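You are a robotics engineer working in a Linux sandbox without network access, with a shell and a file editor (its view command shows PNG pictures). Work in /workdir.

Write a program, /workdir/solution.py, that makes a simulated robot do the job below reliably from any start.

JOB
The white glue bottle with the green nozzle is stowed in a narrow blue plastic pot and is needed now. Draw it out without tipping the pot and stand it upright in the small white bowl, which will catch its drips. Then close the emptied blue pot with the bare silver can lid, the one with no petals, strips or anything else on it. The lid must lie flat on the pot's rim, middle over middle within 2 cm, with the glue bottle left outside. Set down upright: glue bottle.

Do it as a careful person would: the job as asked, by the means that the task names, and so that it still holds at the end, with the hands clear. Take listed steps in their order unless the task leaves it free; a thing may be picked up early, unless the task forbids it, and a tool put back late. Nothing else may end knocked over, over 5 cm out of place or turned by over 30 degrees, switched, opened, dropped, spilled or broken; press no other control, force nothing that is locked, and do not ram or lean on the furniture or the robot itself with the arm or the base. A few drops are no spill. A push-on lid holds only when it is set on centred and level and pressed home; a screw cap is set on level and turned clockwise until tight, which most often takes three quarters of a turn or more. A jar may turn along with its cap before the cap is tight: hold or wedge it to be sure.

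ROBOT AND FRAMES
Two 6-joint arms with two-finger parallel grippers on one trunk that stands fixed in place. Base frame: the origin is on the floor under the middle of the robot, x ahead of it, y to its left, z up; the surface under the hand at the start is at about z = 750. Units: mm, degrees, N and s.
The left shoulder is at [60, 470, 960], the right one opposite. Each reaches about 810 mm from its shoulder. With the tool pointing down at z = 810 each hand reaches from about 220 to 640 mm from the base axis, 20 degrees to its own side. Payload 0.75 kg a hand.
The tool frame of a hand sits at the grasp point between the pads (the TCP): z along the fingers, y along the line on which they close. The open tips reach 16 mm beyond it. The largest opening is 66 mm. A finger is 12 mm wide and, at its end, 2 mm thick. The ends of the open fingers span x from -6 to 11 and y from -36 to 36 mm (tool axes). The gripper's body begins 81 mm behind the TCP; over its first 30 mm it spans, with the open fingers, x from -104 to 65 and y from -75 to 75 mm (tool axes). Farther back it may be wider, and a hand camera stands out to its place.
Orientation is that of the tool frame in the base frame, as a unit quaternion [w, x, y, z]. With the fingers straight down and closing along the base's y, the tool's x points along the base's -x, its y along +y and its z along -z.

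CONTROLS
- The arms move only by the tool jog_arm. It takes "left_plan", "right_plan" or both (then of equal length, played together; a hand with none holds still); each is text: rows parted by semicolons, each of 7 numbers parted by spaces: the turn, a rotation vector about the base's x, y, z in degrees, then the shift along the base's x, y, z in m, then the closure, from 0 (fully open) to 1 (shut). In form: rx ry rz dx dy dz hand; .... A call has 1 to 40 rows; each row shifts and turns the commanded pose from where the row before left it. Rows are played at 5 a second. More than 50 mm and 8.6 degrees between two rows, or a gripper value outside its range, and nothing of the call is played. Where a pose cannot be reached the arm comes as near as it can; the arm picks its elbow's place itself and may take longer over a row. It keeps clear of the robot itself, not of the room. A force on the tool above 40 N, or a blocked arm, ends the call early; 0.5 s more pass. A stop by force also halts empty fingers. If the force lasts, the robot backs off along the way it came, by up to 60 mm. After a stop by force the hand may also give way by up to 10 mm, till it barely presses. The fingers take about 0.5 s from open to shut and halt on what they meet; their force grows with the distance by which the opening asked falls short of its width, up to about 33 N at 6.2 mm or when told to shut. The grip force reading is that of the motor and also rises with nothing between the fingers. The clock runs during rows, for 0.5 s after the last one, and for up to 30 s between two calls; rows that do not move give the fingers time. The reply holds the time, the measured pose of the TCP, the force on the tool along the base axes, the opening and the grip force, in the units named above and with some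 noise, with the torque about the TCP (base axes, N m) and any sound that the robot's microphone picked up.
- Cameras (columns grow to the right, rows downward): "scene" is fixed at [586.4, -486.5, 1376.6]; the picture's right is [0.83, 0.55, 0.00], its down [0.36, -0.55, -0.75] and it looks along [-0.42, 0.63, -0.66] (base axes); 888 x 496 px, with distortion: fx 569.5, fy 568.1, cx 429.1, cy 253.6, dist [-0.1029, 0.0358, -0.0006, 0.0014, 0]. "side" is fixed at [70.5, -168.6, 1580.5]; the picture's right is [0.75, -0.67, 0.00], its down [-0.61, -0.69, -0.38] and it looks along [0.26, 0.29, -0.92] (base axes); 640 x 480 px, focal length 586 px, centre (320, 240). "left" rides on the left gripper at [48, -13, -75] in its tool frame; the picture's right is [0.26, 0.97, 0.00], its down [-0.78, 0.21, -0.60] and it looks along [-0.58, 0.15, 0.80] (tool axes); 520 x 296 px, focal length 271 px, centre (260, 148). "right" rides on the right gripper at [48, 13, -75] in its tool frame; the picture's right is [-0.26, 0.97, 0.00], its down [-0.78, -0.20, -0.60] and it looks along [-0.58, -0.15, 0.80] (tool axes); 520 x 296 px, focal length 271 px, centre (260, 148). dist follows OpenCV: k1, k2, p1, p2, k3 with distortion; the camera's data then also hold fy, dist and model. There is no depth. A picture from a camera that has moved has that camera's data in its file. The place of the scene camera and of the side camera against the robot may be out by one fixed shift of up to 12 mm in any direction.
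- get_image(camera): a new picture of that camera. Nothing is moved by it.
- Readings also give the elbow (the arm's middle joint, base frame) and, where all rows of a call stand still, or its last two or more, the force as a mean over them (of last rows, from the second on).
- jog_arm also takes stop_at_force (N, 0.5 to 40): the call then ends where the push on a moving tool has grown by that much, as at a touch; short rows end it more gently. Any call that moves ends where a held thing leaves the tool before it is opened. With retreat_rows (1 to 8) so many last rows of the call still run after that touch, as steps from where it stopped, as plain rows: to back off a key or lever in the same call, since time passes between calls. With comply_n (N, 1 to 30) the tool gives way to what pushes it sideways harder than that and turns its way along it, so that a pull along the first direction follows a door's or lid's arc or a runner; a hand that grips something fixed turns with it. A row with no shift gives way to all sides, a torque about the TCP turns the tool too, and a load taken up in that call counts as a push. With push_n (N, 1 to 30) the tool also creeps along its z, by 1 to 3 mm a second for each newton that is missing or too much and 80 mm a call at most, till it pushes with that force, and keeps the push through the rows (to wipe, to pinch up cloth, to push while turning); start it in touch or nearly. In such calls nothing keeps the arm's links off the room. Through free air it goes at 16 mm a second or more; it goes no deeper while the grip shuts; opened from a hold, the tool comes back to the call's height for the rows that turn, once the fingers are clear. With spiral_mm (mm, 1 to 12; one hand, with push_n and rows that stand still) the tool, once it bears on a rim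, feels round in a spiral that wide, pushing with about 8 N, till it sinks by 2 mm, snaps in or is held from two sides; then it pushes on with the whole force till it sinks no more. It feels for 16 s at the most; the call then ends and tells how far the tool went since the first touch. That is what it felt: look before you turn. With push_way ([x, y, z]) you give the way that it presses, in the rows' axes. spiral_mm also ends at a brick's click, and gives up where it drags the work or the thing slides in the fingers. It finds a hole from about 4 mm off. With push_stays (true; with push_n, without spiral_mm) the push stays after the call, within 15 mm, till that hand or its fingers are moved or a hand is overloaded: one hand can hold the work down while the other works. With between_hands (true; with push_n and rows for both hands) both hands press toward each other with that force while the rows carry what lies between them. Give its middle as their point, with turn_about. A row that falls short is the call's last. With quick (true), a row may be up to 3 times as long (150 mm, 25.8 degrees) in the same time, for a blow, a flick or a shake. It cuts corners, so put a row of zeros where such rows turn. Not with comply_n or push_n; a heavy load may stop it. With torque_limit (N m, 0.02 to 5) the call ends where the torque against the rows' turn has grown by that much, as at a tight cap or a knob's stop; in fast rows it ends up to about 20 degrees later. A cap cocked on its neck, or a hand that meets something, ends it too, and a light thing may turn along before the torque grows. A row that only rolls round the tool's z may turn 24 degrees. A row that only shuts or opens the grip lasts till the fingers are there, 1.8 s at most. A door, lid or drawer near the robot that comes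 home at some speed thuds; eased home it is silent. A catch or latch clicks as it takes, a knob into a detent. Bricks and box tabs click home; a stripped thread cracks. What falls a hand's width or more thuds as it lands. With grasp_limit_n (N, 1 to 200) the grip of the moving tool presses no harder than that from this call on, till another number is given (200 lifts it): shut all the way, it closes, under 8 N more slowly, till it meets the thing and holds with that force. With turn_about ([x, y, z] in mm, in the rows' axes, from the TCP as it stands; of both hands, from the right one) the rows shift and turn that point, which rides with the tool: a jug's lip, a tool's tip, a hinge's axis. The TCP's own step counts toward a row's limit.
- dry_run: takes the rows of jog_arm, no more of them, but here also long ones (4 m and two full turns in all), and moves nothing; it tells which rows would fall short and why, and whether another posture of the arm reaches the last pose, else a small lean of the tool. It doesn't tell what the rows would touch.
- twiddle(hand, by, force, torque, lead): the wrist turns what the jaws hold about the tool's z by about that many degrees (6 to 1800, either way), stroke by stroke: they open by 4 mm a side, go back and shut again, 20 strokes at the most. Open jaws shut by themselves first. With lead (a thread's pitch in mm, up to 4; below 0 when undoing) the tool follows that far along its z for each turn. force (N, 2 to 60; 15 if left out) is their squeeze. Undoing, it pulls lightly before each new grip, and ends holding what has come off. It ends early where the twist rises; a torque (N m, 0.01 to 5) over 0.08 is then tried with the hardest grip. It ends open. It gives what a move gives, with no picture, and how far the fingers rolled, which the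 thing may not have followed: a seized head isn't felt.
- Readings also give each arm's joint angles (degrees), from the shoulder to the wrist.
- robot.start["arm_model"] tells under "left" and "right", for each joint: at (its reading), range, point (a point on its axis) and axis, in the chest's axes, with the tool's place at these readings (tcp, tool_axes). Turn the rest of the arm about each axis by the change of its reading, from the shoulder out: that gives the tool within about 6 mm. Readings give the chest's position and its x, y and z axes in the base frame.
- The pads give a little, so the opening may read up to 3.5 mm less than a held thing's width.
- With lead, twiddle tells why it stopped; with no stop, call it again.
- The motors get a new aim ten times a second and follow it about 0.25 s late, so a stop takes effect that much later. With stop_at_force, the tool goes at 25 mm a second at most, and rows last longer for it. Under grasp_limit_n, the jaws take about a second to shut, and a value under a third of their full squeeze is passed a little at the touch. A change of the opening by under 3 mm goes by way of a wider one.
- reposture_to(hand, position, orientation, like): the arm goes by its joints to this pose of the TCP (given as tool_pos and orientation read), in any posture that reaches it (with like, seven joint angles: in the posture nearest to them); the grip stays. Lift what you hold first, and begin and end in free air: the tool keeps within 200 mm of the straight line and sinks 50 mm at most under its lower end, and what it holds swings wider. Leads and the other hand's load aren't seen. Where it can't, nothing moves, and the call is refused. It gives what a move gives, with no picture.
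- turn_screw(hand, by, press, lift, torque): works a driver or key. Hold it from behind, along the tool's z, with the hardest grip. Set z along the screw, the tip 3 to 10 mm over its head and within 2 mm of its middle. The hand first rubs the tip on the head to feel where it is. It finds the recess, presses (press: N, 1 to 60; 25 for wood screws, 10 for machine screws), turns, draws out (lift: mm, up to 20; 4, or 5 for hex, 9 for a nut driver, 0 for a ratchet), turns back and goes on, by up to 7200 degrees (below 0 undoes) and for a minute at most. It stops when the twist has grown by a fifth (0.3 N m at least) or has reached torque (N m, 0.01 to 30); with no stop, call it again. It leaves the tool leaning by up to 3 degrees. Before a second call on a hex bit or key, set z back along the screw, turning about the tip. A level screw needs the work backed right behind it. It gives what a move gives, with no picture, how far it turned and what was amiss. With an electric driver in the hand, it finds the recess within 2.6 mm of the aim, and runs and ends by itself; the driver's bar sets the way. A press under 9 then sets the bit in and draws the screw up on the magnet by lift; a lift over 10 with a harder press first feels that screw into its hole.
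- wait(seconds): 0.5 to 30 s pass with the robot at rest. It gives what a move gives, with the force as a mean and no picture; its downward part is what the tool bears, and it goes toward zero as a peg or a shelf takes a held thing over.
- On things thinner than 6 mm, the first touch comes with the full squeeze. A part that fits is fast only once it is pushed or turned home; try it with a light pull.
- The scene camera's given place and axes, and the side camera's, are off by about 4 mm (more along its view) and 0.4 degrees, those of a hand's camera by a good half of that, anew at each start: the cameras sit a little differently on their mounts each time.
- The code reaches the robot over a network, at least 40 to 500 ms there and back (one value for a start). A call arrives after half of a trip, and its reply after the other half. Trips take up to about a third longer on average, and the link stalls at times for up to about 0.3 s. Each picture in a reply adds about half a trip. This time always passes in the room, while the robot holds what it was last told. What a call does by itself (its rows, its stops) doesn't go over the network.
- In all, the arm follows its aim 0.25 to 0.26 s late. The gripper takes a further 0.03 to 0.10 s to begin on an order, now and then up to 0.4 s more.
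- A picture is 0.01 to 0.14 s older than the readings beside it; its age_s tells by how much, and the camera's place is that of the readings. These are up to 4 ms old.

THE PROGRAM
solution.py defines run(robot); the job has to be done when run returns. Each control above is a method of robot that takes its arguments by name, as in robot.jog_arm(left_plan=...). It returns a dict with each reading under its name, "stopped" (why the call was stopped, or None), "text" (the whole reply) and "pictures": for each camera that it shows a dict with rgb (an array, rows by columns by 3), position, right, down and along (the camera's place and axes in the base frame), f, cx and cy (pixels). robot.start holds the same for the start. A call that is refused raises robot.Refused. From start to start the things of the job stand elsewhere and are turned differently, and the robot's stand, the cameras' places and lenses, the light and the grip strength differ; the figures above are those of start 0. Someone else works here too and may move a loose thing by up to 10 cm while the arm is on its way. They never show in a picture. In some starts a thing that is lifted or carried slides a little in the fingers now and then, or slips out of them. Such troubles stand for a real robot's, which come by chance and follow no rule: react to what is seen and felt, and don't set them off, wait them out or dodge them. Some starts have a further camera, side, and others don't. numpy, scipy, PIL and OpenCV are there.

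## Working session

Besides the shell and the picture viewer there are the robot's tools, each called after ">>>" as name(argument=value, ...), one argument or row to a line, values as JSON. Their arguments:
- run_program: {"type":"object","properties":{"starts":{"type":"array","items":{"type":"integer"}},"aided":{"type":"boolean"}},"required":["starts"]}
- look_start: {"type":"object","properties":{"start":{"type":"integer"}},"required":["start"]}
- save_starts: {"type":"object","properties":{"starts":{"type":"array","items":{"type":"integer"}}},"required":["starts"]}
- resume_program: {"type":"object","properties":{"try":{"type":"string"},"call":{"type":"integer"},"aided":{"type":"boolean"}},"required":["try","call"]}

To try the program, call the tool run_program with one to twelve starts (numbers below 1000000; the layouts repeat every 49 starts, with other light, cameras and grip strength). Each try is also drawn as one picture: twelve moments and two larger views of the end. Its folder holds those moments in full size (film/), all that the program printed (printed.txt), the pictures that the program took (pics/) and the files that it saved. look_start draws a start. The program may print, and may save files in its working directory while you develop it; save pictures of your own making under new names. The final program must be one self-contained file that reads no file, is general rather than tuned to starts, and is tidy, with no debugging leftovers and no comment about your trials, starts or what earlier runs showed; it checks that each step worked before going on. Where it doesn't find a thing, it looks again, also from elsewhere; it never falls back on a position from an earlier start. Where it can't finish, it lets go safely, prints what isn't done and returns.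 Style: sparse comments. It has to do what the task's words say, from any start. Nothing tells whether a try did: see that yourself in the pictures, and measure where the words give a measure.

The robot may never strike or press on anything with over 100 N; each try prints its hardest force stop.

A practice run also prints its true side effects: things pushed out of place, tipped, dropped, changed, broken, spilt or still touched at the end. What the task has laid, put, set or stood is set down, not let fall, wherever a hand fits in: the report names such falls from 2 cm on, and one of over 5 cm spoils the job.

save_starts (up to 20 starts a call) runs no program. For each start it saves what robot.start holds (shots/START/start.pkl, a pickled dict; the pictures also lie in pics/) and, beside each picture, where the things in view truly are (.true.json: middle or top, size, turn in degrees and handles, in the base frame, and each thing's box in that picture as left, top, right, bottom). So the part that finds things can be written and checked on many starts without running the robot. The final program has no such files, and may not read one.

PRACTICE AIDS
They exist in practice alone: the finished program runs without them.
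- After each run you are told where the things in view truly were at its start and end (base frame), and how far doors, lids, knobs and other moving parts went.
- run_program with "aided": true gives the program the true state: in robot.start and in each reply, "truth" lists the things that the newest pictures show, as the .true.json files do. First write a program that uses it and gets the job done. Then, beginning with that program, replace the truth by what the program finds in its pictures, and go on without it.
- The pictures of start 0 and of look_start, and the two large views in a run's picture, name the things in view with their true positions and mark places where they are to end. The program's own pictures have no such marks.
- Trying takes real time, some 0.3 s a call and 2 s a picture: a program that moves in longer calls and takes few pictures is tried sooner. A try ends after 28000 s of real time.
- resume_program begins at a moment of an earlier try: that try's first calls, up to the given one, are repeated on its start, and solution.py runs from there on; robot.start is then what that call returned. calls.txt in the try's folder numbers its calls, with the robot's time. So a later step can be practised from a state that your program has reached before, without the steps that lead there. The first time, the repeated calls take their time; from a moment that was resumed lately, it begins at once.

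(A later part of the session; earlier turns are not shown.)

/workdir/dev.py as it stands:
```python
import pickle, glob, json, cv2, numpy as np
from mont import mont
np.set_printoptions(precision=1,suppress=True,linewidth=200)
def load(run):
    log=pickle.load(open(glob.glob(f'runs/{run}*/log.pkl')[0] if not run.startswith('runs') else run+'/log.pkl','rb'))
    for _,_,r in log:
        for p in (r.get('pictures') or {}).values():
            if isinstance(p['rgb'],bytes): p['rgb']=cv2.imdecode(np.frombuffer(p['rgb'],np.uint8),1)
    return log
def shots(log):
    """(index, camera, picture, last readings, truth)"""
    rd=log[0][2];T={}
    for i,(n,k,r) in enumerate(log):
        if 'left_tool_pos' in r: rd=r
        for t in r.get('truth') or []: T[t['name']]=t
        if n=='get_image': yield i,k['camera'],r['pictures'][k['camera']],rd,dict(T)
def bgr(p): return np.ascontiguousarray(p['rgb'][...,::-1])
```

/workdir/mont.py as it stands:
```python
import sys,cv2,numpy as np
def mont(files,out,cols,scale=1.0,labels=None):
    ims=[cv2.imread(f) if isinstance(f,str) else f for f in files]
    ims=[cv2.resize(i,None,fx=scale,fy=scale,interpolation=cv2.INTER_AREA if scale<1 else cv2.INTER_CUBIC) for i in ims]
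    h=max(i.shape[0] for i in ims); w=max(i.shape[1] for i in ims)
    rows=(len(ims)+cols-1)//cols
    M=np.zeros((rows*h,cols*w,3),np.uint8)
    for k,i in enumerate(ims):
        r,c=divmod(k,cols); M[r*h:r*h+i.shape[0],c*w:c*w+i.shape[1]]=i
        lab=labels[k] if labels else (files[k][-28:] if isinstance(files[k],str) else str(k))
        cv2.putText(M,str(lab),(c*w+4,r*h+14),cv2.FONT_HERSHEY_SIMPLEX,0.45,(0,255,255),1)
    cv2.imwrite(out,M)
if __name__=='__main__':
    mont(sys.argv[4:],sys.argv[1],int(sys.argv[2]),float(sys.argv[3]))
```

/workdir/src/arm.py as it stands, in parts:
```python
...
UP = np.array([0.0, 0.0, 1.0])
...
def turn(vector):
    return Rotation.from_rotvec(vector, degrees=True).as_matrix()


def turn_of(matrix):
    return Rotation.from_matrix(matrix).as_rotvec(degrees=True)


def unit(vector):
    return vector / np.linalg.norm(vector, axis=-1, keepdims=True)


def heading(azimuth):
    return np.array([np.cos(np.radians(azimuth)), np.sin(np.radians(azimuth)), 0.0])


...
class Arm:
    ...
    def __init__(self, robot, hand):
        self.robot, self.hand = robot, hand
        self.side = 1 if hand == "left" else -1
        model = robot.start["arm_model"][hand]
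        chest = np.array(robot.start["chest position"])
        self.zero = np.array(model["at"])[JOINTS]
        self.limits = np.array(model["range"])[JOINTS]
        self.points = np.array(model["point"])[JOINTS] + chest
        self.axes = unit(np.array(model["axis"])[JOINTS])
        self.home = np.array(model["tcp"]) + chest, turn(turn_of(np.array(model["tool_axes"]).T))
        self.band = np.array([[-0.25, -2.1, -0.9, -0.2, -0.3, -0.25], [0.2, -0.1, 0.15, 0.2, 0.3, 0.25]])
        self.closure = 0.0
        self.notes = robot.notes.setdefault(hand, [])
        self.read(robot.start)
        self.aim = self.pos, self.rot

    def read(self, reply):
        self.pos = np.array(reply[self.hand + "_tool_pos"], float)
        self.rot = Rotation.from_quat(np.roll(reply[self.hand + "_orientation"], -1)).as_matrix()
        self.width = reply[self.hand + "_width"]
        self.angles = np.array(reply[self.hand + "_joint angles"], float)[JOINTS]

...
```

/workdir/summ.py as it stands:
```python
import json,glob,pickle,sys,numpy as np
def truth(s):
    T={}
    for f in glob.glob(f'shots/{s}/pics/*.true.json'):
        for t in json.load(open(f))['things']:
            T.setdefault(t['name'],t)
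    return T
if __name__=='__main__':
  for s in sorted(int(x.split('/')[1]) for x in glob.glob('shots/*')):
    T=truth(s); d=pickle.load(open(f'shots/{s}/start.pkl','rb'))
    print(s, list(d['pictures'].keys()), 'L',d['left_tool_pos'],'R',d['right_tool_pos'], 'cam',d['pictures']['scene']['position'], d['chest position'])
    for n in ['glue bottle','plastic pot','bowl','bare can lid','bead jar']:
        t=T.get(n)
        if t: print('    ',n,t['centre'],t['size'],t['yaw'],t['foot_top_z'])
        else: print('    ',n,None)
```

```bash
cd /workdir && for s in 2 5 14; do echo "== $s"; head -24 runs/009_start$s/printed.txt | tail -19 | cut -c1-100; done; python3 - <<'E'
from dev import *
for s,idx in ((4,[19,20]),(2,[40,41]),(5,[19,20])):
    log=load(f'009_start{s}/')if 0 else load(f'runs/009_start{s}')
    for i in idx: print(s,i,log[i][0],log[i][2]['text'][:520].replace('\n',' | '))
E
```

```text
== 2
      TRUE 14 glue bottle [479.0, -8.0, 814.0] tilt 8 yaw -89.0
      TRUE 14 plastic pot [473.0, -9.0, 798.0] tilt 4 yaw -89.0
      TRUE 15 glue bottle [480.0, -27.0, 812.0] tilt 1 yaw -47.0
      TRUE 15 plastic pot [479.0, -28.0, 796.0] tilt 0 yaw -49.0
width 0.0 0.0
      TRUE 39 glue bottle [484.0, -24.0, 813.0] tilt 6 yaw -47.0
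      TRUE 40 glue bottle [488.0, -18.0, 812.0] tilt 4 yaw -46.0
      TRUE 40 plastic pot [485.0, -21.0, 796.0] tilt 0 yaw -45.0
      TRUE 41 glue bottle [490.0, -14.0, 812.0] tilt 0 yaw -45.0
      TRUE 41 plastic pot [486.0, -18.0, 796.0] tilt 0 yaw -44.0
      STOP 41 stopped in row 18 (left hand): the held thing left the tool; the commanded pose is now
width 26.7 0.0
      TRUE 65 glue bottle [494.0, -9.0, 814.0] tilt 5 yaw -45.0
      TRUE 65 plastic pot [489.0, -14.0, 798.0] tilt 5 yaw -44.0
      TRUE 66 glue bottle [499.0, -3.0, 814.0] tilt 3 yaw -42.0
      TRUE 66 plastic pot [497.0, -6.0, 796.0] tilt 0 yaw -35.0
      TRUE 67 glue bottle [499.0, -7.0, 934.0] tilt 4 yaw -42.0
      TRUE 68 glue bottle [497.0, -5.0, 926.0] tilt 4 yaw -42.0
      TRUE 69 glue bottle [497.0, -7.0, 929.0] tilt 4 yaw -42.0
== 5
      TRUE 19 glue bottle [472.0, 43.0, 813.0] tilt 3 yaw -90.0
      TRUE 19 plastic pot [470.0, 42.0, 796.0] tilt 0 yaw -92.0
      TRUE 20 glue bottle [459.0, 13.0, 812.0] tilt 0 yaw -92.0
      TRUE 20 plastic pot [459.0, 14.0, 796.0] tilt 0 yaw -93.0
      STOP 20 stopped in row 21 (left hand): the held thing left the tool; the commanded pose is now
width 26.4 0.0
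      TRUE 42 glue bottle [461.0, 15.0, 813.0] tilt 3 yaw -92.0
      TRUE 43 glue bottle [459.0, 13.0, 921.0] tilt 3 yaw -93.0
      TRUE 44 glue bottle [459.0, 12.0, 928.0] tilt 3 yaw -93.0
      TRUE 45 glue bottle [458.0, 12.0, 922.0] tilt 3 yaw -93.0
      TRUE 46 glue bottle [459.0, 12.0, 924.0] tilt 3 yaw -93.0
width 26.1 26.1
      TRUE 48 glue bottle [369.0, 310.0, 945.0] tilt 4 yaw -82.0
      TRUE 49 glue bottle [365.0, 313.0, 936.0] tilt 3 yaw -82.0
      TRUE 51 glue bottle [383.0, 210.0, 928.0] tilt 3 yaw -82.0
      TRUE 54 glue bottle [383.0, 213.0, 864.0] tilt 2 yaw -81.0
      TRUE 56 glue bottle [385.0, 211.0, 864.0] tilt 2 yaw -81.0
      TRUE 58 glue bottle [385.0, 211.0, 831.0] tilt 3 yaw -81.0
      TRUE 59 glue bottle [386.0, 214.0, 829.0] tilt 2 yaw -81.0
== 14
      TRUE 14 glue bottle [481.0, 44.0, 814.0] tilt 10 yaw -88.0
      TRUE 14 plastic pot [475.0, 43.0, 799.0] tilt 7 yaw -89.0
      TRUE 15 glue bottle [486.0, 37.0, 814.0] tilt 9 yaw -81.0
      TRUE 15 plastic pot [479.0, 36.0, 799.0] tilt 9 yaw -82.0
      TRUE 16 glue bottle [477.0, 38.0, 812.0] tilt 0 yaw -84.0
      TRUE 16 plastic pot [472.0, 37.0, 796.0] tilt 0 yaw -84.0
width 0.0 0.0
      TRUE 31 glue bottle [485.0, 45.0, 815.0] tilt 10 yaw -83.0
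      TRUE 31 plastic pot [478.0, 42.0, 799.0] tilt 9 yaw -83.0
      TRUE 32 glue bottle [498.0, 36.0, 815.0] tilt 17 yaw -69.0
      TRUE 32 plastic pot [489.0, 33.0, 801.0] tilt 16 yaw -69.0
      TRUE 33 glue bottle [479.0, 33.0, 812.0] tilt 0 yaw -70.0
      TRUE 33 plastic pot [475.0, 32.0, 796.0] tilt 0 yaw -71.0
width 0.1 0.1
      TRUE 49 glue bottle [486.0, 41.0, 814.0] tilt 9 yaw -69.0
      TRUE 49 plastic pot [480.0, 37.0, 799.0] tilt 9 yaw -70.0
      TRUE 50 glue bottle [491.0, 40.0, 814.0] tilt 8 yaw -54.0
      TRUE 50 plastic pot [485.0, 35.0, 799.0] tilt 8 yaw -58.0
      TRUE 51 glue bottle [490.0, 38.0, 920.0] tilt 9 yaw -54.0
4 19 get_image taken
4 20 jog_arm t: 33.0 | left_tool_pos: [355.3, 188.0, 994.4] | left_orientation: [0.102, 0.898, -0.309, 0.295] | left_ft_force: [-8.9, 8.4, -4.4] | left_torque: [-0.26, -0.13, -0.03] | left_width: 0.0 | left_gripper_force: 22.7 | left_joint angles: [46.1, -9.0, 0.0, 120.7, -9.0, 32.5, -166.0] | left_elbow: [69.3, 461.7, 1265.4] | right_tool_pos: [327.4, -383.2, 1063.5] | right_orientation: [0.014, -0.171, 0.985, 0.014] | right_ft_force: [4.1, 0.2, 4.9] | right_torque: [-0.18, 0.32, 0.02] | right_width: 66.0 | right_gripper_force: 0.1 | right_joint angles: [1
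2 40 jog_arm t: 57.0 | left_tool_pos: [472.9, -23.4, 867.4] | left_orientation: [0.088, 0.91, -0.286, 0.287] | left_ft_force: [-8.2, 10.9, 3.2] | left_mean force: [-6.67, 8.41, 2.62] | left_torque: [-0.29, -0.18, -0.12] | left_width: 26.7 | left_gripper_force: 27.9 | left_joint angles: [53.3, 44.3, 0.0, 65.6, -17.4, 37.9, -150.9] | left_elbow: [208.2, 267.4, 1132.4] | right_tool_pos: [328.2, -384.1, 1063.1] | right_orientation: [0.011, -0.172, 0.985, 0.007] | right_ft_force: [2.2, 0.2, -0.5] | right_mean force: [2.29, 0.67, 0.04] | right_torque: [-0.02, -
2 41 jog_arm t: 61.5 | left_tool_pos: [473.0, -23.5, 928.7] | left_orientation: [0.088, 0.91, -0.286, 0.287] | left_ft_force: [9.5, -12.7, 3.3] | left_torque: [0.29, 0.13, 0.04] | left_width: 0.0 | left_gripper_force: 21.5 | left_joint angles: [53.3, 40.3, 0.0, 60.8, -14.7, 46.3, -154.5] | left_elbow: [205.1, 278.5, 1148.6] | right_tool_pos: [328.3, -384.1, 1063.2] | right_orientation: [0.011, -0.172, 0.985, 0.007] | right_ft_force: [5.6, 1.7, 5.5] | right_torque: [-0.1, 0.34, -0.03] | right_width: 66.0 | right_gripper_force: 0.0 | right_joint angles: [17.3
5 19 jog_arm t: 24.6 | left_tool_pos: [463.6, 43.7, 868.6] | left_orientation: [0.082, 0.919, -0.254, 0.288] | left_ft_force: [4.0, -4.6, -0.6] | left_mean force: [3.61, -4.01, -0.8] | left_torque: [0.24, 0.24, 0.17] | left_width: 26.4 | left_gripper_force: 33.1 | left_joint angles: [50.2, 33.5, 0.0, 85.4, -22.2, 29.5, -144.4] | left_elbow: [198.1, 305.7, 1177.2] | right_tool_pos: [328.0, -381.8, 1062.8] | right_orientation: [0.012, -0.174, 0.985, 0.009] | right_ft_force: [4.4, 1.9, 0.1] | right_mean force: [4.61, 1.93, 0.56] | right_torque: [-0.07, 0.08,
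5 20 jog_arm t: 29.6 | left_tool_pos: [463.8, 45.6, 937.8] | left_orientation: [0.078, 0.921, -0.254, 0.284] | left_ft_force: [6.7, -6.7, 4.0] | left_torque: [0.31, 0.27, 0.13] | left_width: 0.0 | left_gripper_force: 26.4 | left_joint angles: [50.1, 28.0, 0.0, 80.3, -17.0, 40.1, -150.8] | left_elbow: [185.2, 318.9, 1197.5] | right_tool_pos: [327.9, -382.2, 1063.0] | right_orientation: [0.013, -0.174, 0.985, 0.009] | right_ft_force: [-0.1, -0.7, -0.1] | right_torque: [0.18, -0.21, -0.01] | right_width: 65.9 | right_gripper_force: 0.1 | right_joint angles: [1
```

```bash
cd /workdir && python3 - <<'E'
from dev import *
ims=[];lab=[]
for s in (8,5,6,11):
    log=load(f'runs/009_start{s}')
    for i,c,p,rd,T in shots(log):
        t=log[i][2].get('tag')
        if (t,c) in (('watch','left'),('pinch','right'),('over12','left'),('down','left')):
            ims.append(bgr(p));lab.append(f'{s} {i} {t}')
mont(ims,'v/a.png',4,0.9,lab)
log=load('runs/009_start8')
for i in range(80,90):
    r=log[i][2]
    if 'right_tool_pos' in r: print(i,r['right_tool_pos'],r['right_width'],r['right_ft_force'])
E
```

```text
80 [519.1, -8.7, 860.2] 0.8 [-14.1, -9.3, 7.5]
81 [519.3, -8.7, 860.4] 0.8 [-6.8, -4.0, 5.6]
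82 [518.8, -9.0, 857.5] 0.8 [-12.6, -7.6, 7.3]
83 [519.2, -9.0, 855.8] 0.8 [-17.2, -9.2, 9.5]
85 [519.3, -8.9, 857.3] 13.4 [-3.6, -2.3, 1.8]
86 [520.6, -8.2, 865.1] 32.8 [-4.2, -1.9, 4.1]
87 [520.9, -57.9, 858.5] 33.6 [18.6, 10.2, -11.7]
88 [519.5, -59.0, 862.5] 33.6 [11.9, 6.3, -9.8]
89 [520.6, -58.7, 942.7] 33.6 [15.5, 6.7, -8.4]
```

View /workdir/v/a.png

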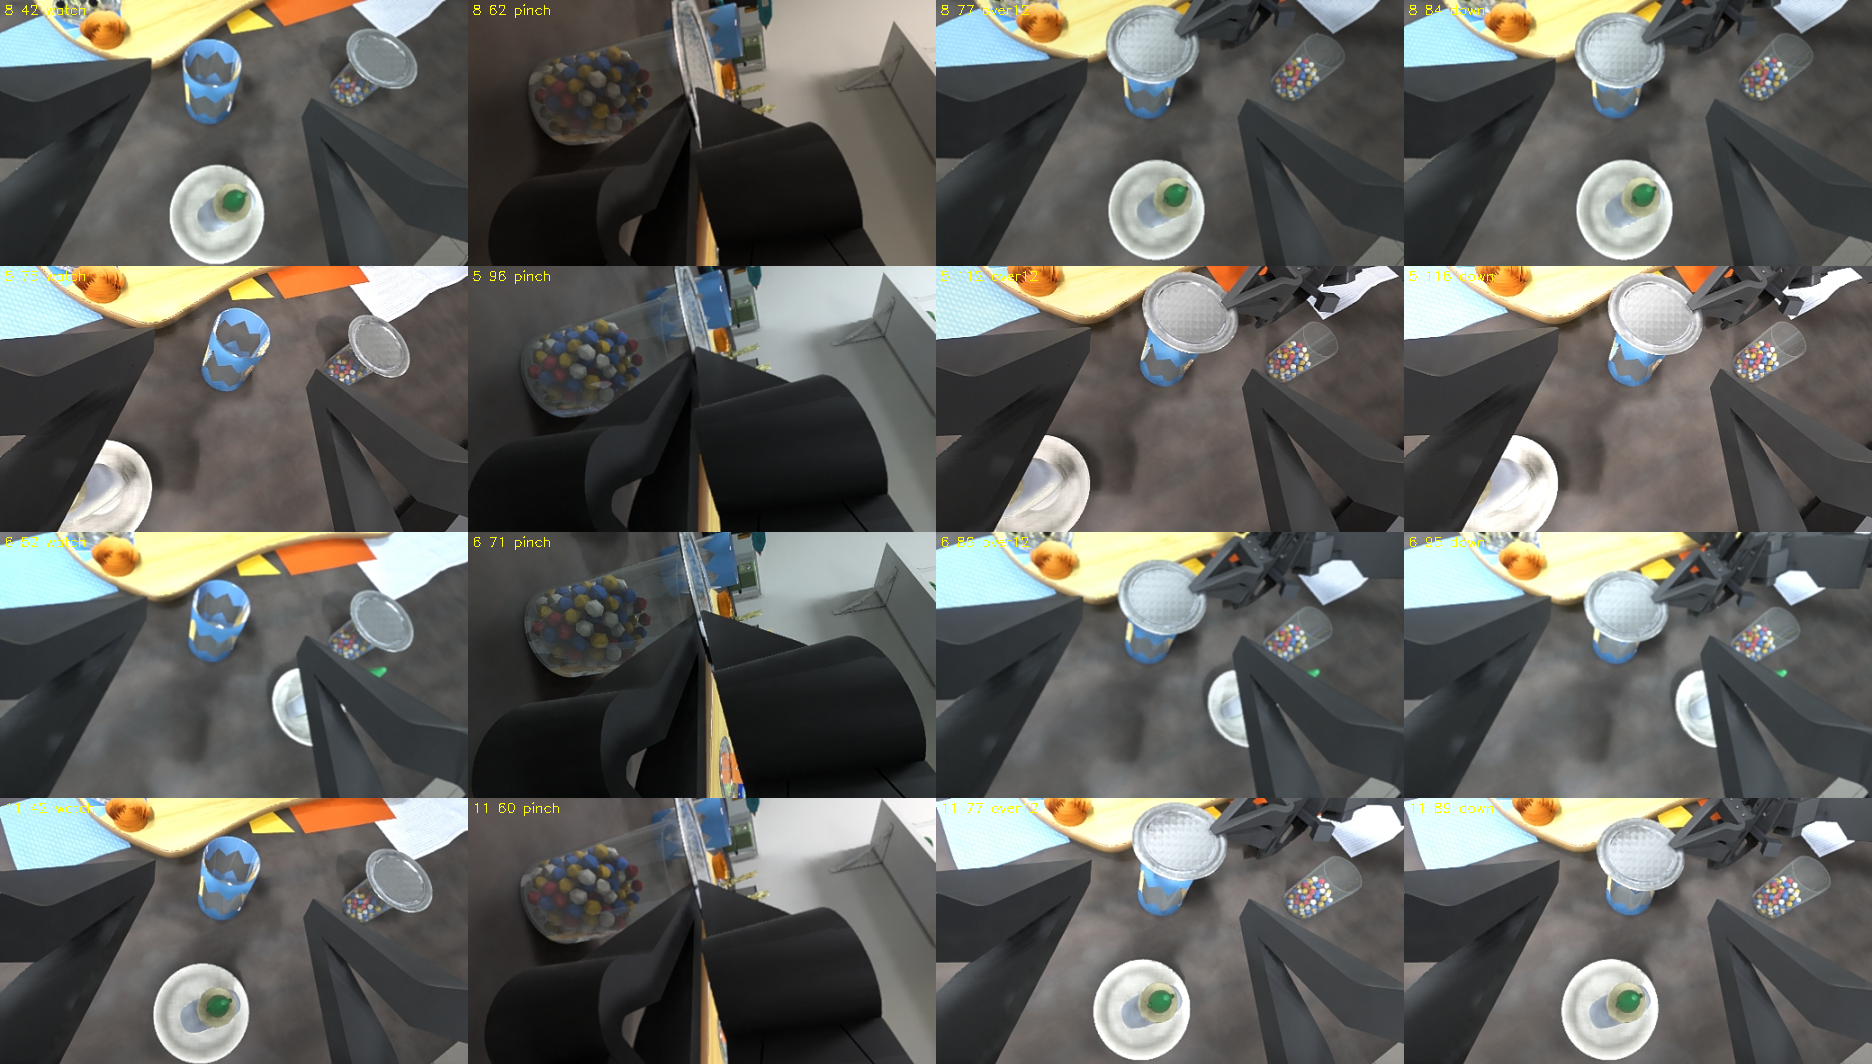

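```bash
cd /workdir && cat >> dev.py <<'E'
def tagged(runs,tags,cam=None):
    """(start label, index, tag, camera, picture, readings, truth) for pictures with these tags"""
    for run in runs:
        log=load(run)
        for i,c,p,rd,T in shots(log):
            t=log[i][2].get('tag')
            if t in tags and cam in (None,c): yield run.split('start')[-1],i,t,c,p,rd,T
R9=[f'runs/009_start{s}' for s in (2,4,5,6,7,8,9,10,11,12,13,14)]
E
python3 - <<'E'
from dev import *
ims=[];lab=[];seen=set()
for s,i,t,c,p,rd,T in tagged(R9,('bottle0','bottle50','lifted'),'left'):
    if (s,t) in seen: continue
    seen.add((s,t))
    ims.append(bgr(p)[20:210,160:350]);lab.append(f'{s} {i} {t}')
mont(ims,'v/a.png',9,1.1,lab)
E
```

```text
(no output)
```

View /workdir/v/a.png

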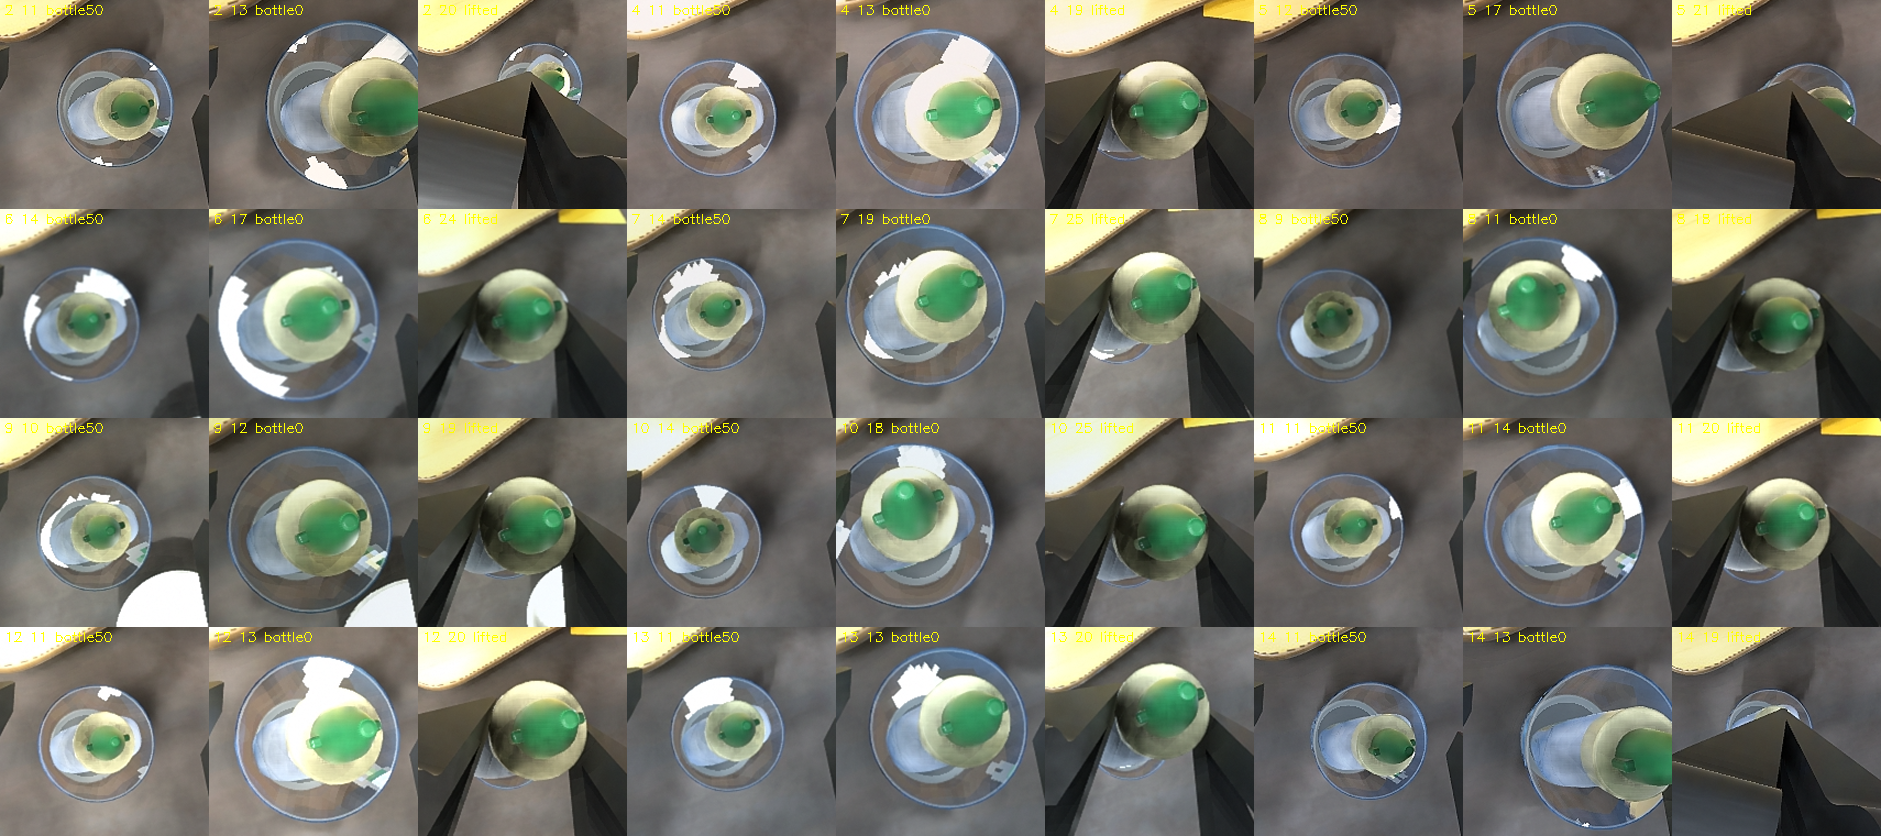

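```bash
cd /workdir && python3 - <<'E'
from dev import *
ims=[];lab=[];seen=set()
for s,i,t,c,p,rd,T in tagged([r for r in R9 if not r.endswith(('t9','t12','t13'))],('lid0','lid1','lid2','lid3'),'right'):
    ims.append(bgr(p)[0:220,150:340]);lab.append(f'{s} {i} {t}')
mont(ims,'v/a.png',8,1.2,lab)
E
```

```text
(no output)
```

View /workdir/v/a.png

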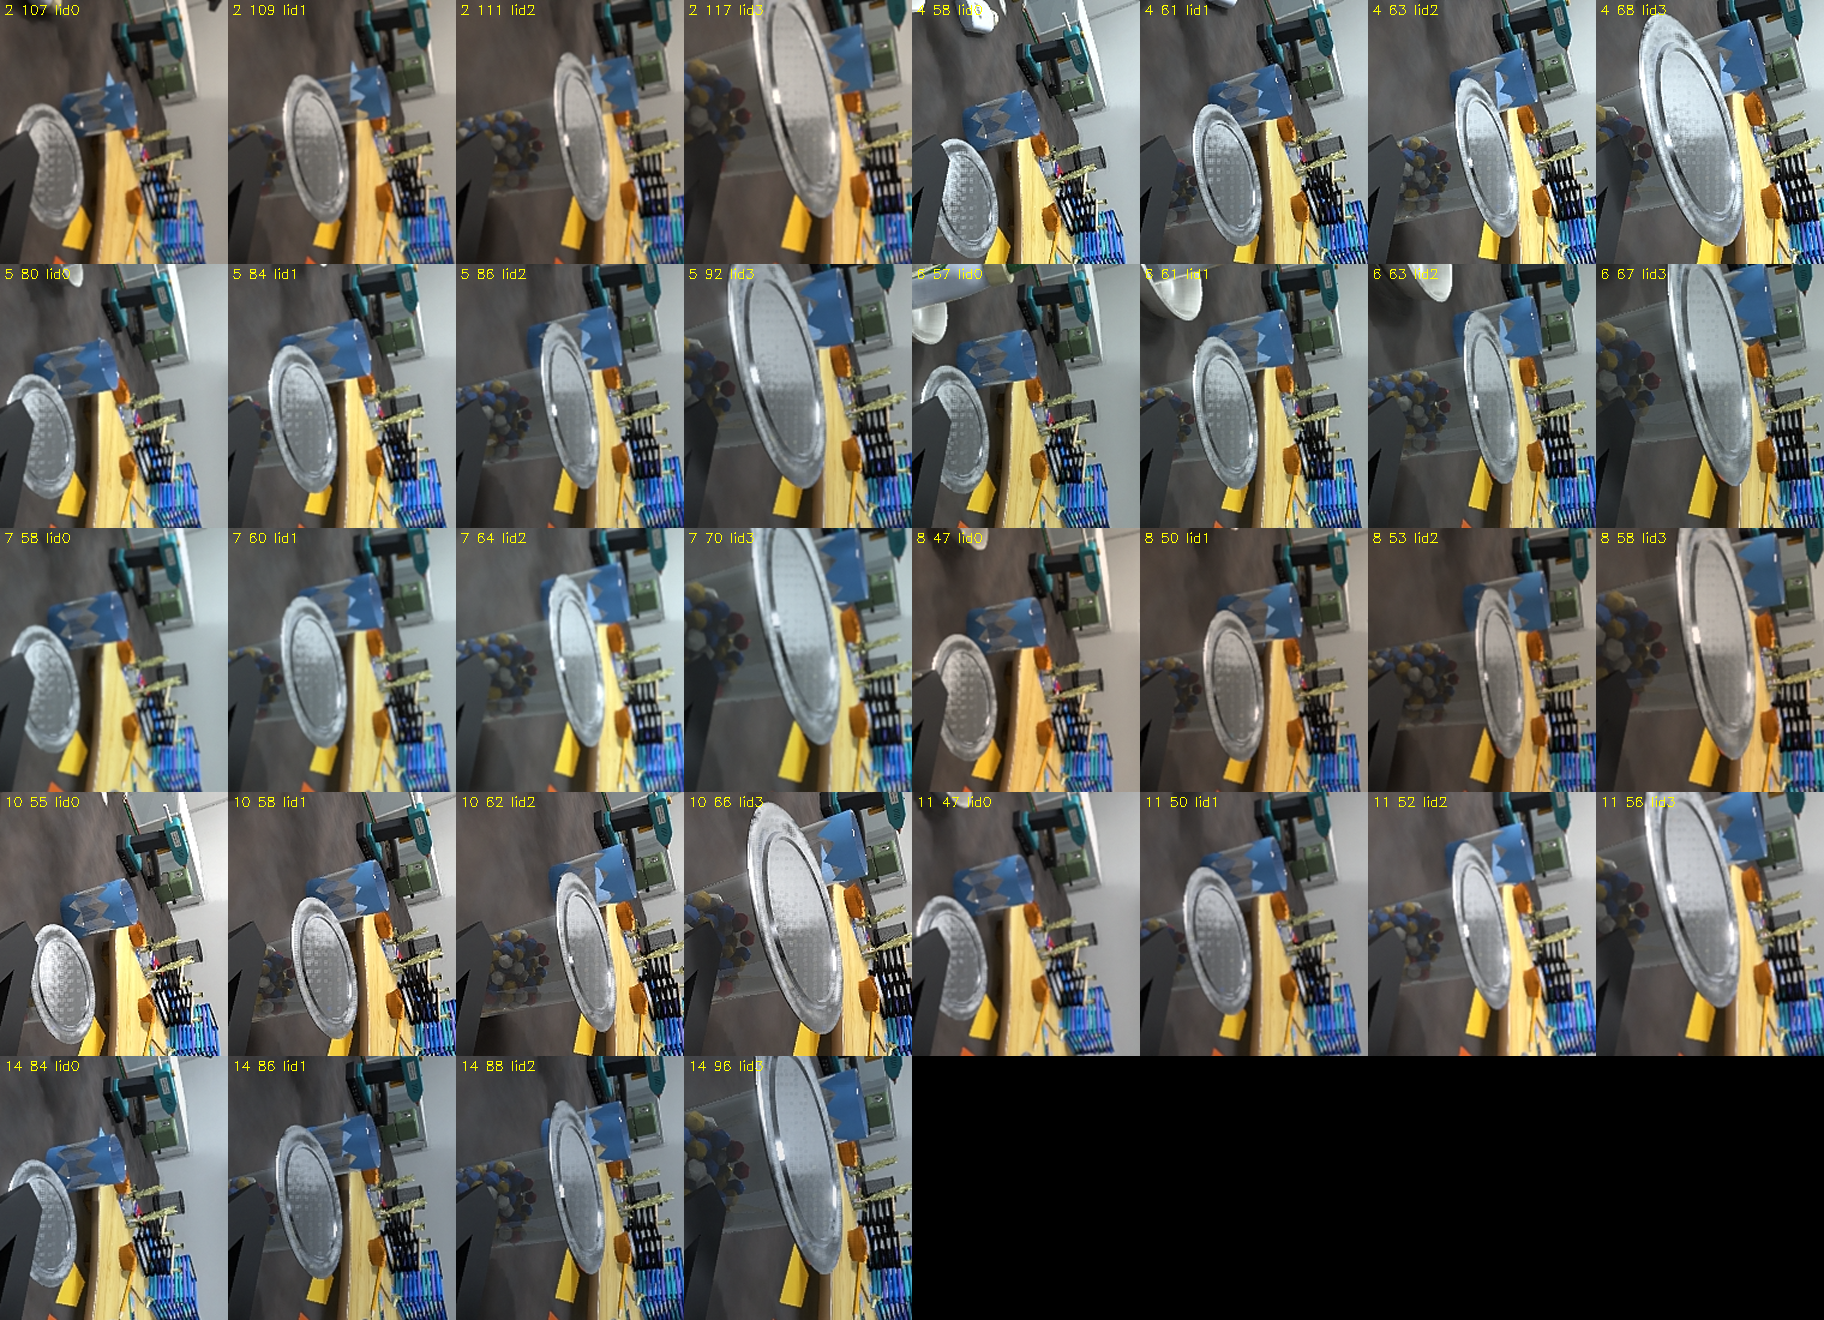

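```bash
cd /workdir && cat > src/see.py <<'E'


TABLE = 750.0
RAYS = np.array([heading(angle)[:2] for angle in np.arange(0, 360, 9)])
INSIDE = np.array([[0.0, 0.0]] + [part * ray for part in (0.45, 0.8) for ray in RAYS[::5]])

# An outline is the hull of circles (radius, height above the thing's place), seen as a step in one colour layer.
Outline = namedtuple("Outline", "circles layer step margin")
Thing = namedtuple("Thing", "name height outlines tint")
BOTTLE = Thing("glue bottle", 865.0, [Outline([(9.0, 9), (2.5, 34)], "green", 0.25, 2.2),
                                      Outline([(14.0, 8), (14.0, -8)], "cream", 0.15, 2.0)], ("green", 4.0, 14, 0.1, 0.3))
BOWL = Thing("white bowl", 787.0, [Outline([(49.5, 0), (36.0, -28)], "pale", 0.3, 4.0)], ("pale", 45.0, 0, 0.3, 0.5))
LID = Thing("bare can lid", 836.0, [Outline([(47.5, 0)], "pale", 0.12, 3.5)], ("plain", 45.0, 0, 0.65, 0.8))
POT = Thing("blue pot", 842.0, [Outline([(31.5, 0), (30.0, -91)], "blue", 0.3, 3.0)], ("blue", 26.0, -12, 0.0, 0.25))


class View:
    """One picture, split into colour layers, with its camera."""

    def __init__(self, picture):
        self.origin = np.array(picture["position"], float)
        self.axes = turn(turn_of(np.array([picture[axis] for axis in ("right", "down", "along")])))
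        self.focal = np.array([picture["f"], picture.get("fy") or picture["f"]])
        self.middle = np.array([picture["cx"], picture["cy"]]) - 0.5
        self.dist = list(picture.get("dist", [0.0] * 5))
        rgb = cv2.GaussianBlur(picture["rgb"].astype(np.float32), (0, 0), 0.7) / 255
        lit = rgb[(rgb.min(2) > 0.12) & (rgb.max(2) < 0.9)]
        cast = np.median(lit / lit[:, 1:2], axis=0) if len(lit) else np.ones(3, np.float32)
        rgb = np.minimum(rgb / cast, 1 / cast.max())
        low, high = rgb.min(2), rgb.max(2)
        red, green, blue = np.log(rgb + 0.03).transpose(2, 0, 1)
        self.layers = {
            "green": green - np.maximum(red, blue),
            "cream": (red + green) / 2 - 0.7 * blue - 0.8 * np.maximum(green - red - 0.1, 0),
            "blue": np.clip(blue - red, 0, 0.9),
            "plain": (low + 0.05) / (high + 0.05),
            "pale": cv2.morphologyEx(np.maximum(low - 0.7 * (high - low), 0.1), cv2.MORPH_CLOSE, np.ones((5, 5))),
        }

    def local(self, places, axes):
        return (places - self.origin) @ self.axes.T, axes @ self.axes.T

    def pixels(self, flat):
        k1, k2, p1, p2, k3 = self.dist
        x, y = flat[..., :1], flat[..., 1:]
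        square = np.minimum(x * x + y * y, 1.5)
        bent = flat * (1 + square * (k1 + square * (k2 + square * k3)) + 2 * (p1 * y + p2 * x)) + square * [p2, p1]
        return bent * self.focal + self.middle

    def sample(self, layer, pixels):
        """A layer's values at these pixels; nan outside the picture."""
        return ndimage.map_coordinates(self.layers[layer], np.nan_to_num(pixels.T[::-1], nan=-9), order=1, cval=np.nan).T

    def hull(self, centres, axes, circles, normals=None):
        """Pixels and outward normals round the hull of some circles, for poses in the camera's frame."""
        square = lambda vector: vector[..., :, None] * vector[..., None, :]
        best = None
        for radius, height in circles:
            dual = radius ** 2 * (np.eye(3) - square(axes)) - square(centres + height * axes)
            dual = dual / dual[..., 2:, 2:]
            shape = square(dual[..., :2, 2]) - dual[..., :2, :2]
            if normals is None:
                size = np.trace(shape, axis1=-2, axis2=-1) + np.sqrt(np.abs(np.linalg.det(shape)))
                normals = unit(size[..., None, None] * RAYS - RAYS @ shape)
            reach = normals @ shape
            points = dual[..., None, :2, 2] + reach / np.sqrt(np.abs((reach * normals).sum(-1, keepdims=True)) + 1e-12)
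            best = points if best is None else np.where(((points - best) * normals).sum(-1, keepdims=True) > 0, points, best)
        return self.pixels(best), normals

    def score(self, thing, centres, axes):
        """How well the picture shows the thing at each of these poses, from 0 to 1."""
        axes = np.broadcast_to(axes, centres.shape)
        layer, radius, height, none, full = thing.tint
        across = unit(np.cross(axes, [0.6, 0.8, 0.05]))
        spots = (centres + height * axes)[:, None] + radius * INSIDE @ np.stack([across, np.cross(axes, across)], 1)
        tint = self.sample(layer, self.pixels(spots[..., :2] / np.maximum(spots[..., 2:], 1)))
        shown = np.isfinite(tint).sum(1)
        scores = np.nansum(np.clip((tint - none) / (full - none), 0, 1), 1) / np.maximum(shown, 8)
        keep = (scores > 0.25) & (centres[:, 2] > 60)
        edges = 0.0
        for outline in thing.outlines:
            points, normals = self.hull(centres[keep], axes[keep], outline.circles)
            margin = normals * np.maximum(outline.margin * self.focal[0] / centres[keep, 2], 1.5)[:, None, None]
            step = self.sample(outline.layer, points - margin) - self.sample(outline.layer, points + margin)
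            edges = edges + np.nan_to_num(np.tanh(step / outline.step)).mean(1) / len(thing.outlines)
        scores[keep] *= np.maximum(edges, 0)
        return np.where(keep, scores, 0)

    def edges(self, outline, centre, axis, reach):
        """The strongest step near each point of an outline: pixels, normals and weights."""
        points, normals = self.hull(centre, axis, outline.circles)
        reach = max(reach * outline.margin * self.focal[0] / centre[2], 2.5)
        offsets = np.arange(-reach - 2, reach + 2.1, 0.25)
        profile = self.sample(outline.layer, points[:, None] + offsets[:, None] * normals[:, None])
        steps = np.nan_to_num(profile[:, :-16] - profile[:, 16:]).clip(0) / outline.step
        offsets = offsets[8:-8]
        peak = (steps * np.exp(-0.5 * (offsets / reach) ** 2)).argmax(1)
        strength = steps[np.arange(len(steps)), peak]
        crest = (steps - 0.7 * strength[:, None]).clip(0) * (np.abs(offsets - offsets[peak, None]) < 2.5) + 1e-9
        return points + normals * (crest @ offsets / crest.sum(1))[:, None], normals, np.tanh(strength) ** 2


STEP = 4.0
AREA = np.stack(np.meshgrid(np.arange(170, 660, STEP), np.arange(-380, 420, STEP), indexing="ij"), -1)


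def survey(thing, views, doubts):
    """Evidence for the thing over the table, pooled from views whose aim is in doubt by so many mm."""
    places = np.dstack([AREA, np.full(AREA.shape[:2], thing.height)]).reshape(-1, 3)
    total = np.zeros(AREA.shape[:2])
    for view, doubt in zip(views, doubts):
        scores = view.score(thing, *view.local(places, UP)).reshape(total.shape) ** 2
        fall = -0.1 * (np.arange(-3 * doubt, 3 * doubt + 1, STEP) / doubt) ** 2
        for axis in (fall[:, None], fall[None]):
            scores = ndimage.grey_dilation(scores, structure=axis, mode="constant")
        total += scores
    return total
E
sed -i '1i from collections import namedtuple\n' src/arm.py
cat > lib.py <<'E'
import os
from dev import *
exec(open('src/arm.py').read()+open('src/see.py').read())
NAMES={'glue bottle':'glue bottle collar','white bowl':'bowl','bare can lid':'bare can lid','blue pot':'plastic pot'}
E
cat > t_survey.py <<'E'
from lib import *
from summ import truth
import time
bad=[]
for s in range(49):
    d=pickle.load(open(f'shots/{s}/start.pkl','rb'));T=truth(s);line=f'{s:2d}'
    for cam in ('scene','side'):
        v=View(d['pictures'][cam])
        for th in (BOTTLE,BOWL,LID):
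            t0=time.time();m=np.sqrt(survey(th,[v],[4]));c=np.array(T[NAMES[th.name]]['centre'][:2]) if NAMES[th.name] in T else np.array([0,0])
            near=np.linalg.norm(AREA-c,axis=2)
            a,b=m[near<28].max() if (near<28).any() else 0,m[near>45].max()
            line+=f' | {a:.2f} {b:.2f}{"*" if b>a*0.8 else " "}'
        line+='  |'
    print(line)
print(time.time()-t0)
E
python3 t_survey.py
```

```text
 0 | 0.68 0.33  | 0.82 0.86* | 1.00 1.00*  | | 0.49 0.04  | 0.94 0.68  | 0.85 1.00*  |
 1 | 0.58 0.00  | 0.90 0.29  | 0.92 1.00*  | | 0.62 0.00  | 0.72 0.84* | 1.00 0.83*  |
 2 | 0.57 0.39  | 0.89 0.79* | 0.99 1.00*  | | 0.60 0.00  | 0.94 0.45  | 0.68 1.00*  |
 3 | 0.76 0.00  | 0.91 0.57  | 0.99 1.00*  | | 0.61 0.00  | 0.97 0.60  | 0.83 1.00*  |
 4 | 0.64 0.00  | 0.87 0.68  | 0.99 1.00*  | | 0.76 0.00  | 0.94 0.74  | 0.98 1.00*  |
 5 | 0.63 0.00  | 0.95 0.51  | 0.97 1.00*  | | 0.81 0.00  | 0.05 0.45* | 0.51 0.61*  |
 6 | 0.57 0.00  | 0.93 0.90* | 1.00 1.00*  | | 0.74 0.00  | 0.94 0.70  | 0.88 1.00*  |
 7 | 0.00 0.00  | 0.97 0.70  | 0.99 1.00*  | | 0.59 0.34  | 0.95 0.65  | 0.79 1.00*  |
 8 | 0.53 0.00  | 0.96 0.71  | 0.98 1.00*  | | 0.64 0.00  | 0.95 0.72  | 0.96 1.00*  |
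 9 | 0.64 0.00  | 0.86 0.55  | 0.98 0.83*  | | 0.68 0.18  | 0.95 0.27  | 0.87 1.00*  |
10 | 0.57 0.39  | 0.96 0.87* | 1.00 1.00*  | | 0.78 0.00  | 0.87 0.42  | 0.63 0.94*  |
11 | 0.65 0.00  | 0.96 0.61  | 0.97 1.00*  | | 0.69 0.00  | 0.94 0.84* | 0.98 1.00*  |
12 | 0.57 0.00  | 0.92 0.53  | 0.96 1.00*  | | 0.71 0.00  | 0.97 0.74  | 0.92 1.00*  |
13 | 0.47 0.00  | 0.92 0.70  | 0.98 1.00*  | | 0.68 0.00  | 0.94 0.36  | 0.28 1.00*  |
14 | 0.65 0.00  | 0.92 0.65  | 0.99 1.00*  | | 0.74 0.07  | 0.94 0.74  | 0.98 1.00*  |
15 | 0.66 0.36  | 0.87 0.78* | 0.98 1.00*  | | 0.65 0.21  | 0.91 0.78* | 0.98 0.99*  |
16 | 0.53 0.31  | 0.84 0.84* | 0.99 0.88*  | | 0.70 0.22  | 0.96 0.71  | 0.88 1.00*  |
17 | 0.55 0.57* | 0.26 0.21* | 0.95 0.50   | | 0.69 0.00  | 0.96 0.84* | 1.00 1.00*  |
18 | 0.71 0.00  | 0.97 0.82* | 1.00 1.00*  | | 0.56 0.11  | 0.94 0.80* | 1.00 1.00*  |
19 | 0.58 0.00  | 0.92 0.63  | 0.97 1.00*  | | 0.63 0.27  | 0.97 0.41  | 0.63 1.00*  |
20 | 0.56 0.00  | 0.96 0.69  | 0.97 1.00*  | | 0.77 0.00  | 0.95 0.67  | 0.97 1.00*  |
21 | 0.68 0.00  | 0.93 0.56  | 0.99 1.00*  | | 0.60 0.30  | 0.96 0.61  | 0.92 1.00*  |
22 | 0.71 0.00  | 0.84 0.37  | 0.92 0.92*  | | 0.60 0.00  | 0.67 0.86* | 0.99 0.72   |
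23 | 0.72 0.00  | 0.94 0.75  | 0.99 1.00*  | | 0.71 0.26  | 0.94 0.22  | 0.64 1.00*  |
24 | 0.68 0.00  | 0.93 0.75* | 0.99 1.00*  | | 0.53 0.11  | 0.91 0.55  | 0.85 1.00*  |
25 | 0.69 0.00  | 0.87 0.62  | 0.96 1.00*  | | 0.64 0.21  | 0.92 0.40  | 0.66 1.00*  |
26 | 0.83 0.00  | 0.96 0.58  | 0.96 1.00*  | | 0.53 0.20  | 0.96 0.70  | 0.88 1.00*  |
27 | 0.62 0.15  | 0.90 0.84* | 1.00 1.00*  | | 0.63 0.00  | 0.41 0.40* | 0.61 0.72*  |
28 | 0.65 0.00  | 0.94 0.61  | 0.95 1.00*  | | 0.51 0.19  | 0.95 0.52  | 0.81 1.00*  |
29 | 0.70 0.00  | 0.83 0.57  | 0.97 1.00*  | | 0.78 0.00  | 0.93 0.69  | 0.95 0.99*  |
30 | 0.75 0.00  | 0.75 0.67* | 0.97 1.00*  | | 0.68 0.00  | 0.57 0.39  | 0.14 0.78*  |
31 | 0.67 0.00  | 0.91 0.73* | 0.99 1.00*  | | 0.62 0.00  | 0.77 0.77* | 0.99 0.87*  |
32 | 0.67 0.37  | 0.94 0.70  | 0.99 1.00*  | | 0.68 0.00  | 0.95 0.71  | 0.98 1.00*  |
33 | 0.76 0.00  | 0.65 0.75* | 1.00 0.99*  | | 0.62 0.00  | 0.96 0.57  | 0.88 1.00*  |
34 | 0.34 0.42* | 0.72 0.41  | 0.94 1.00*  | | 0.70 0.14  | 0.96 0.60  | 0.96 1.00*  |
35 | 0.58 0.00  | 0.96 0.73  | 0.98 1.00*  | | 0.66 0.00  | 0.50 0.45* | 0.38 0.77*  |
36 | 0.57 0.00  | 0.93 0.66  | 0.99 1.00*  | | 0.68 0.00  | 0.86 0.42  | 0.91 0.92*  |
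37 | 0.73 0.00  | 0.85 0.60  | 1.00 1.00*  | | 0.61 0.14  | 0.83 0.72* | 0.99 0.93*  |
38 | 0.54 0.47* | 0.97 0.68  | 0.98 1.00*  | | 0.65 0.00  | 0.95 0.59  | 0.81 1.00*  |
39 | 0.63 0.00  | 0.91 0.61  | 0.97 1.00*  | | 0.60 0.24  | 0.97 0.54  | 0.94 1.00*  |
40 | 0.66 0.00  | 0.95 0.60  | 0.96 1.00*  | | 0.68 0.00  | 0.95 0.82* | 0.99 1.00*  |
41 | 0.55 0.00  | 0.95 0.64  | 0.96 1.00*  | | 0.77 0.00  | 0.93 0.47  | 0.87 1.00*  |
42 | 0.62 0.00  | 0.82 0.60  | 0.98 0.86*  | | 0.59 0.00  | 0.91 0.37  | 0.34 1.00*  |
43 | 0.60 0.00  | 0.92 0.68  | 0.97 1.00*  | | 0.71 0.00  | 0.90 0.39  | 0.34 0.95*  |
44 | 0.56 0.00  | 0.97 0.61  | 0.98 1.00*  | | 0.85 0.17  | 0.97 0.53  | 0.97 1.00*  |
45 | 0.71 0.00  | 0.98 0.59  | 0.97 1.00*  | | 0.74 0.00  | 0.82 0.31  | 0.73 0.89*  |
46 | 0.64 0.00  | 0.87 0.86* | 1.00 1.00*  | | 0.59 0.19  | 0.95 0.69  | 0.88 1.00*  |
47 | 0.63 0.00  | 0.85 0.65  | 0.96 1.00*  | | 0.54 0.01  | 0.95 0.73  | 0.85 1.00*  |
48 | 0.60 0.49* | 0.90 0.77* | 1.00 1.00*  | | 0.64 0.00  | 0.97 0.63  | 0.92 1.00*  |
0.9572203159332275
```

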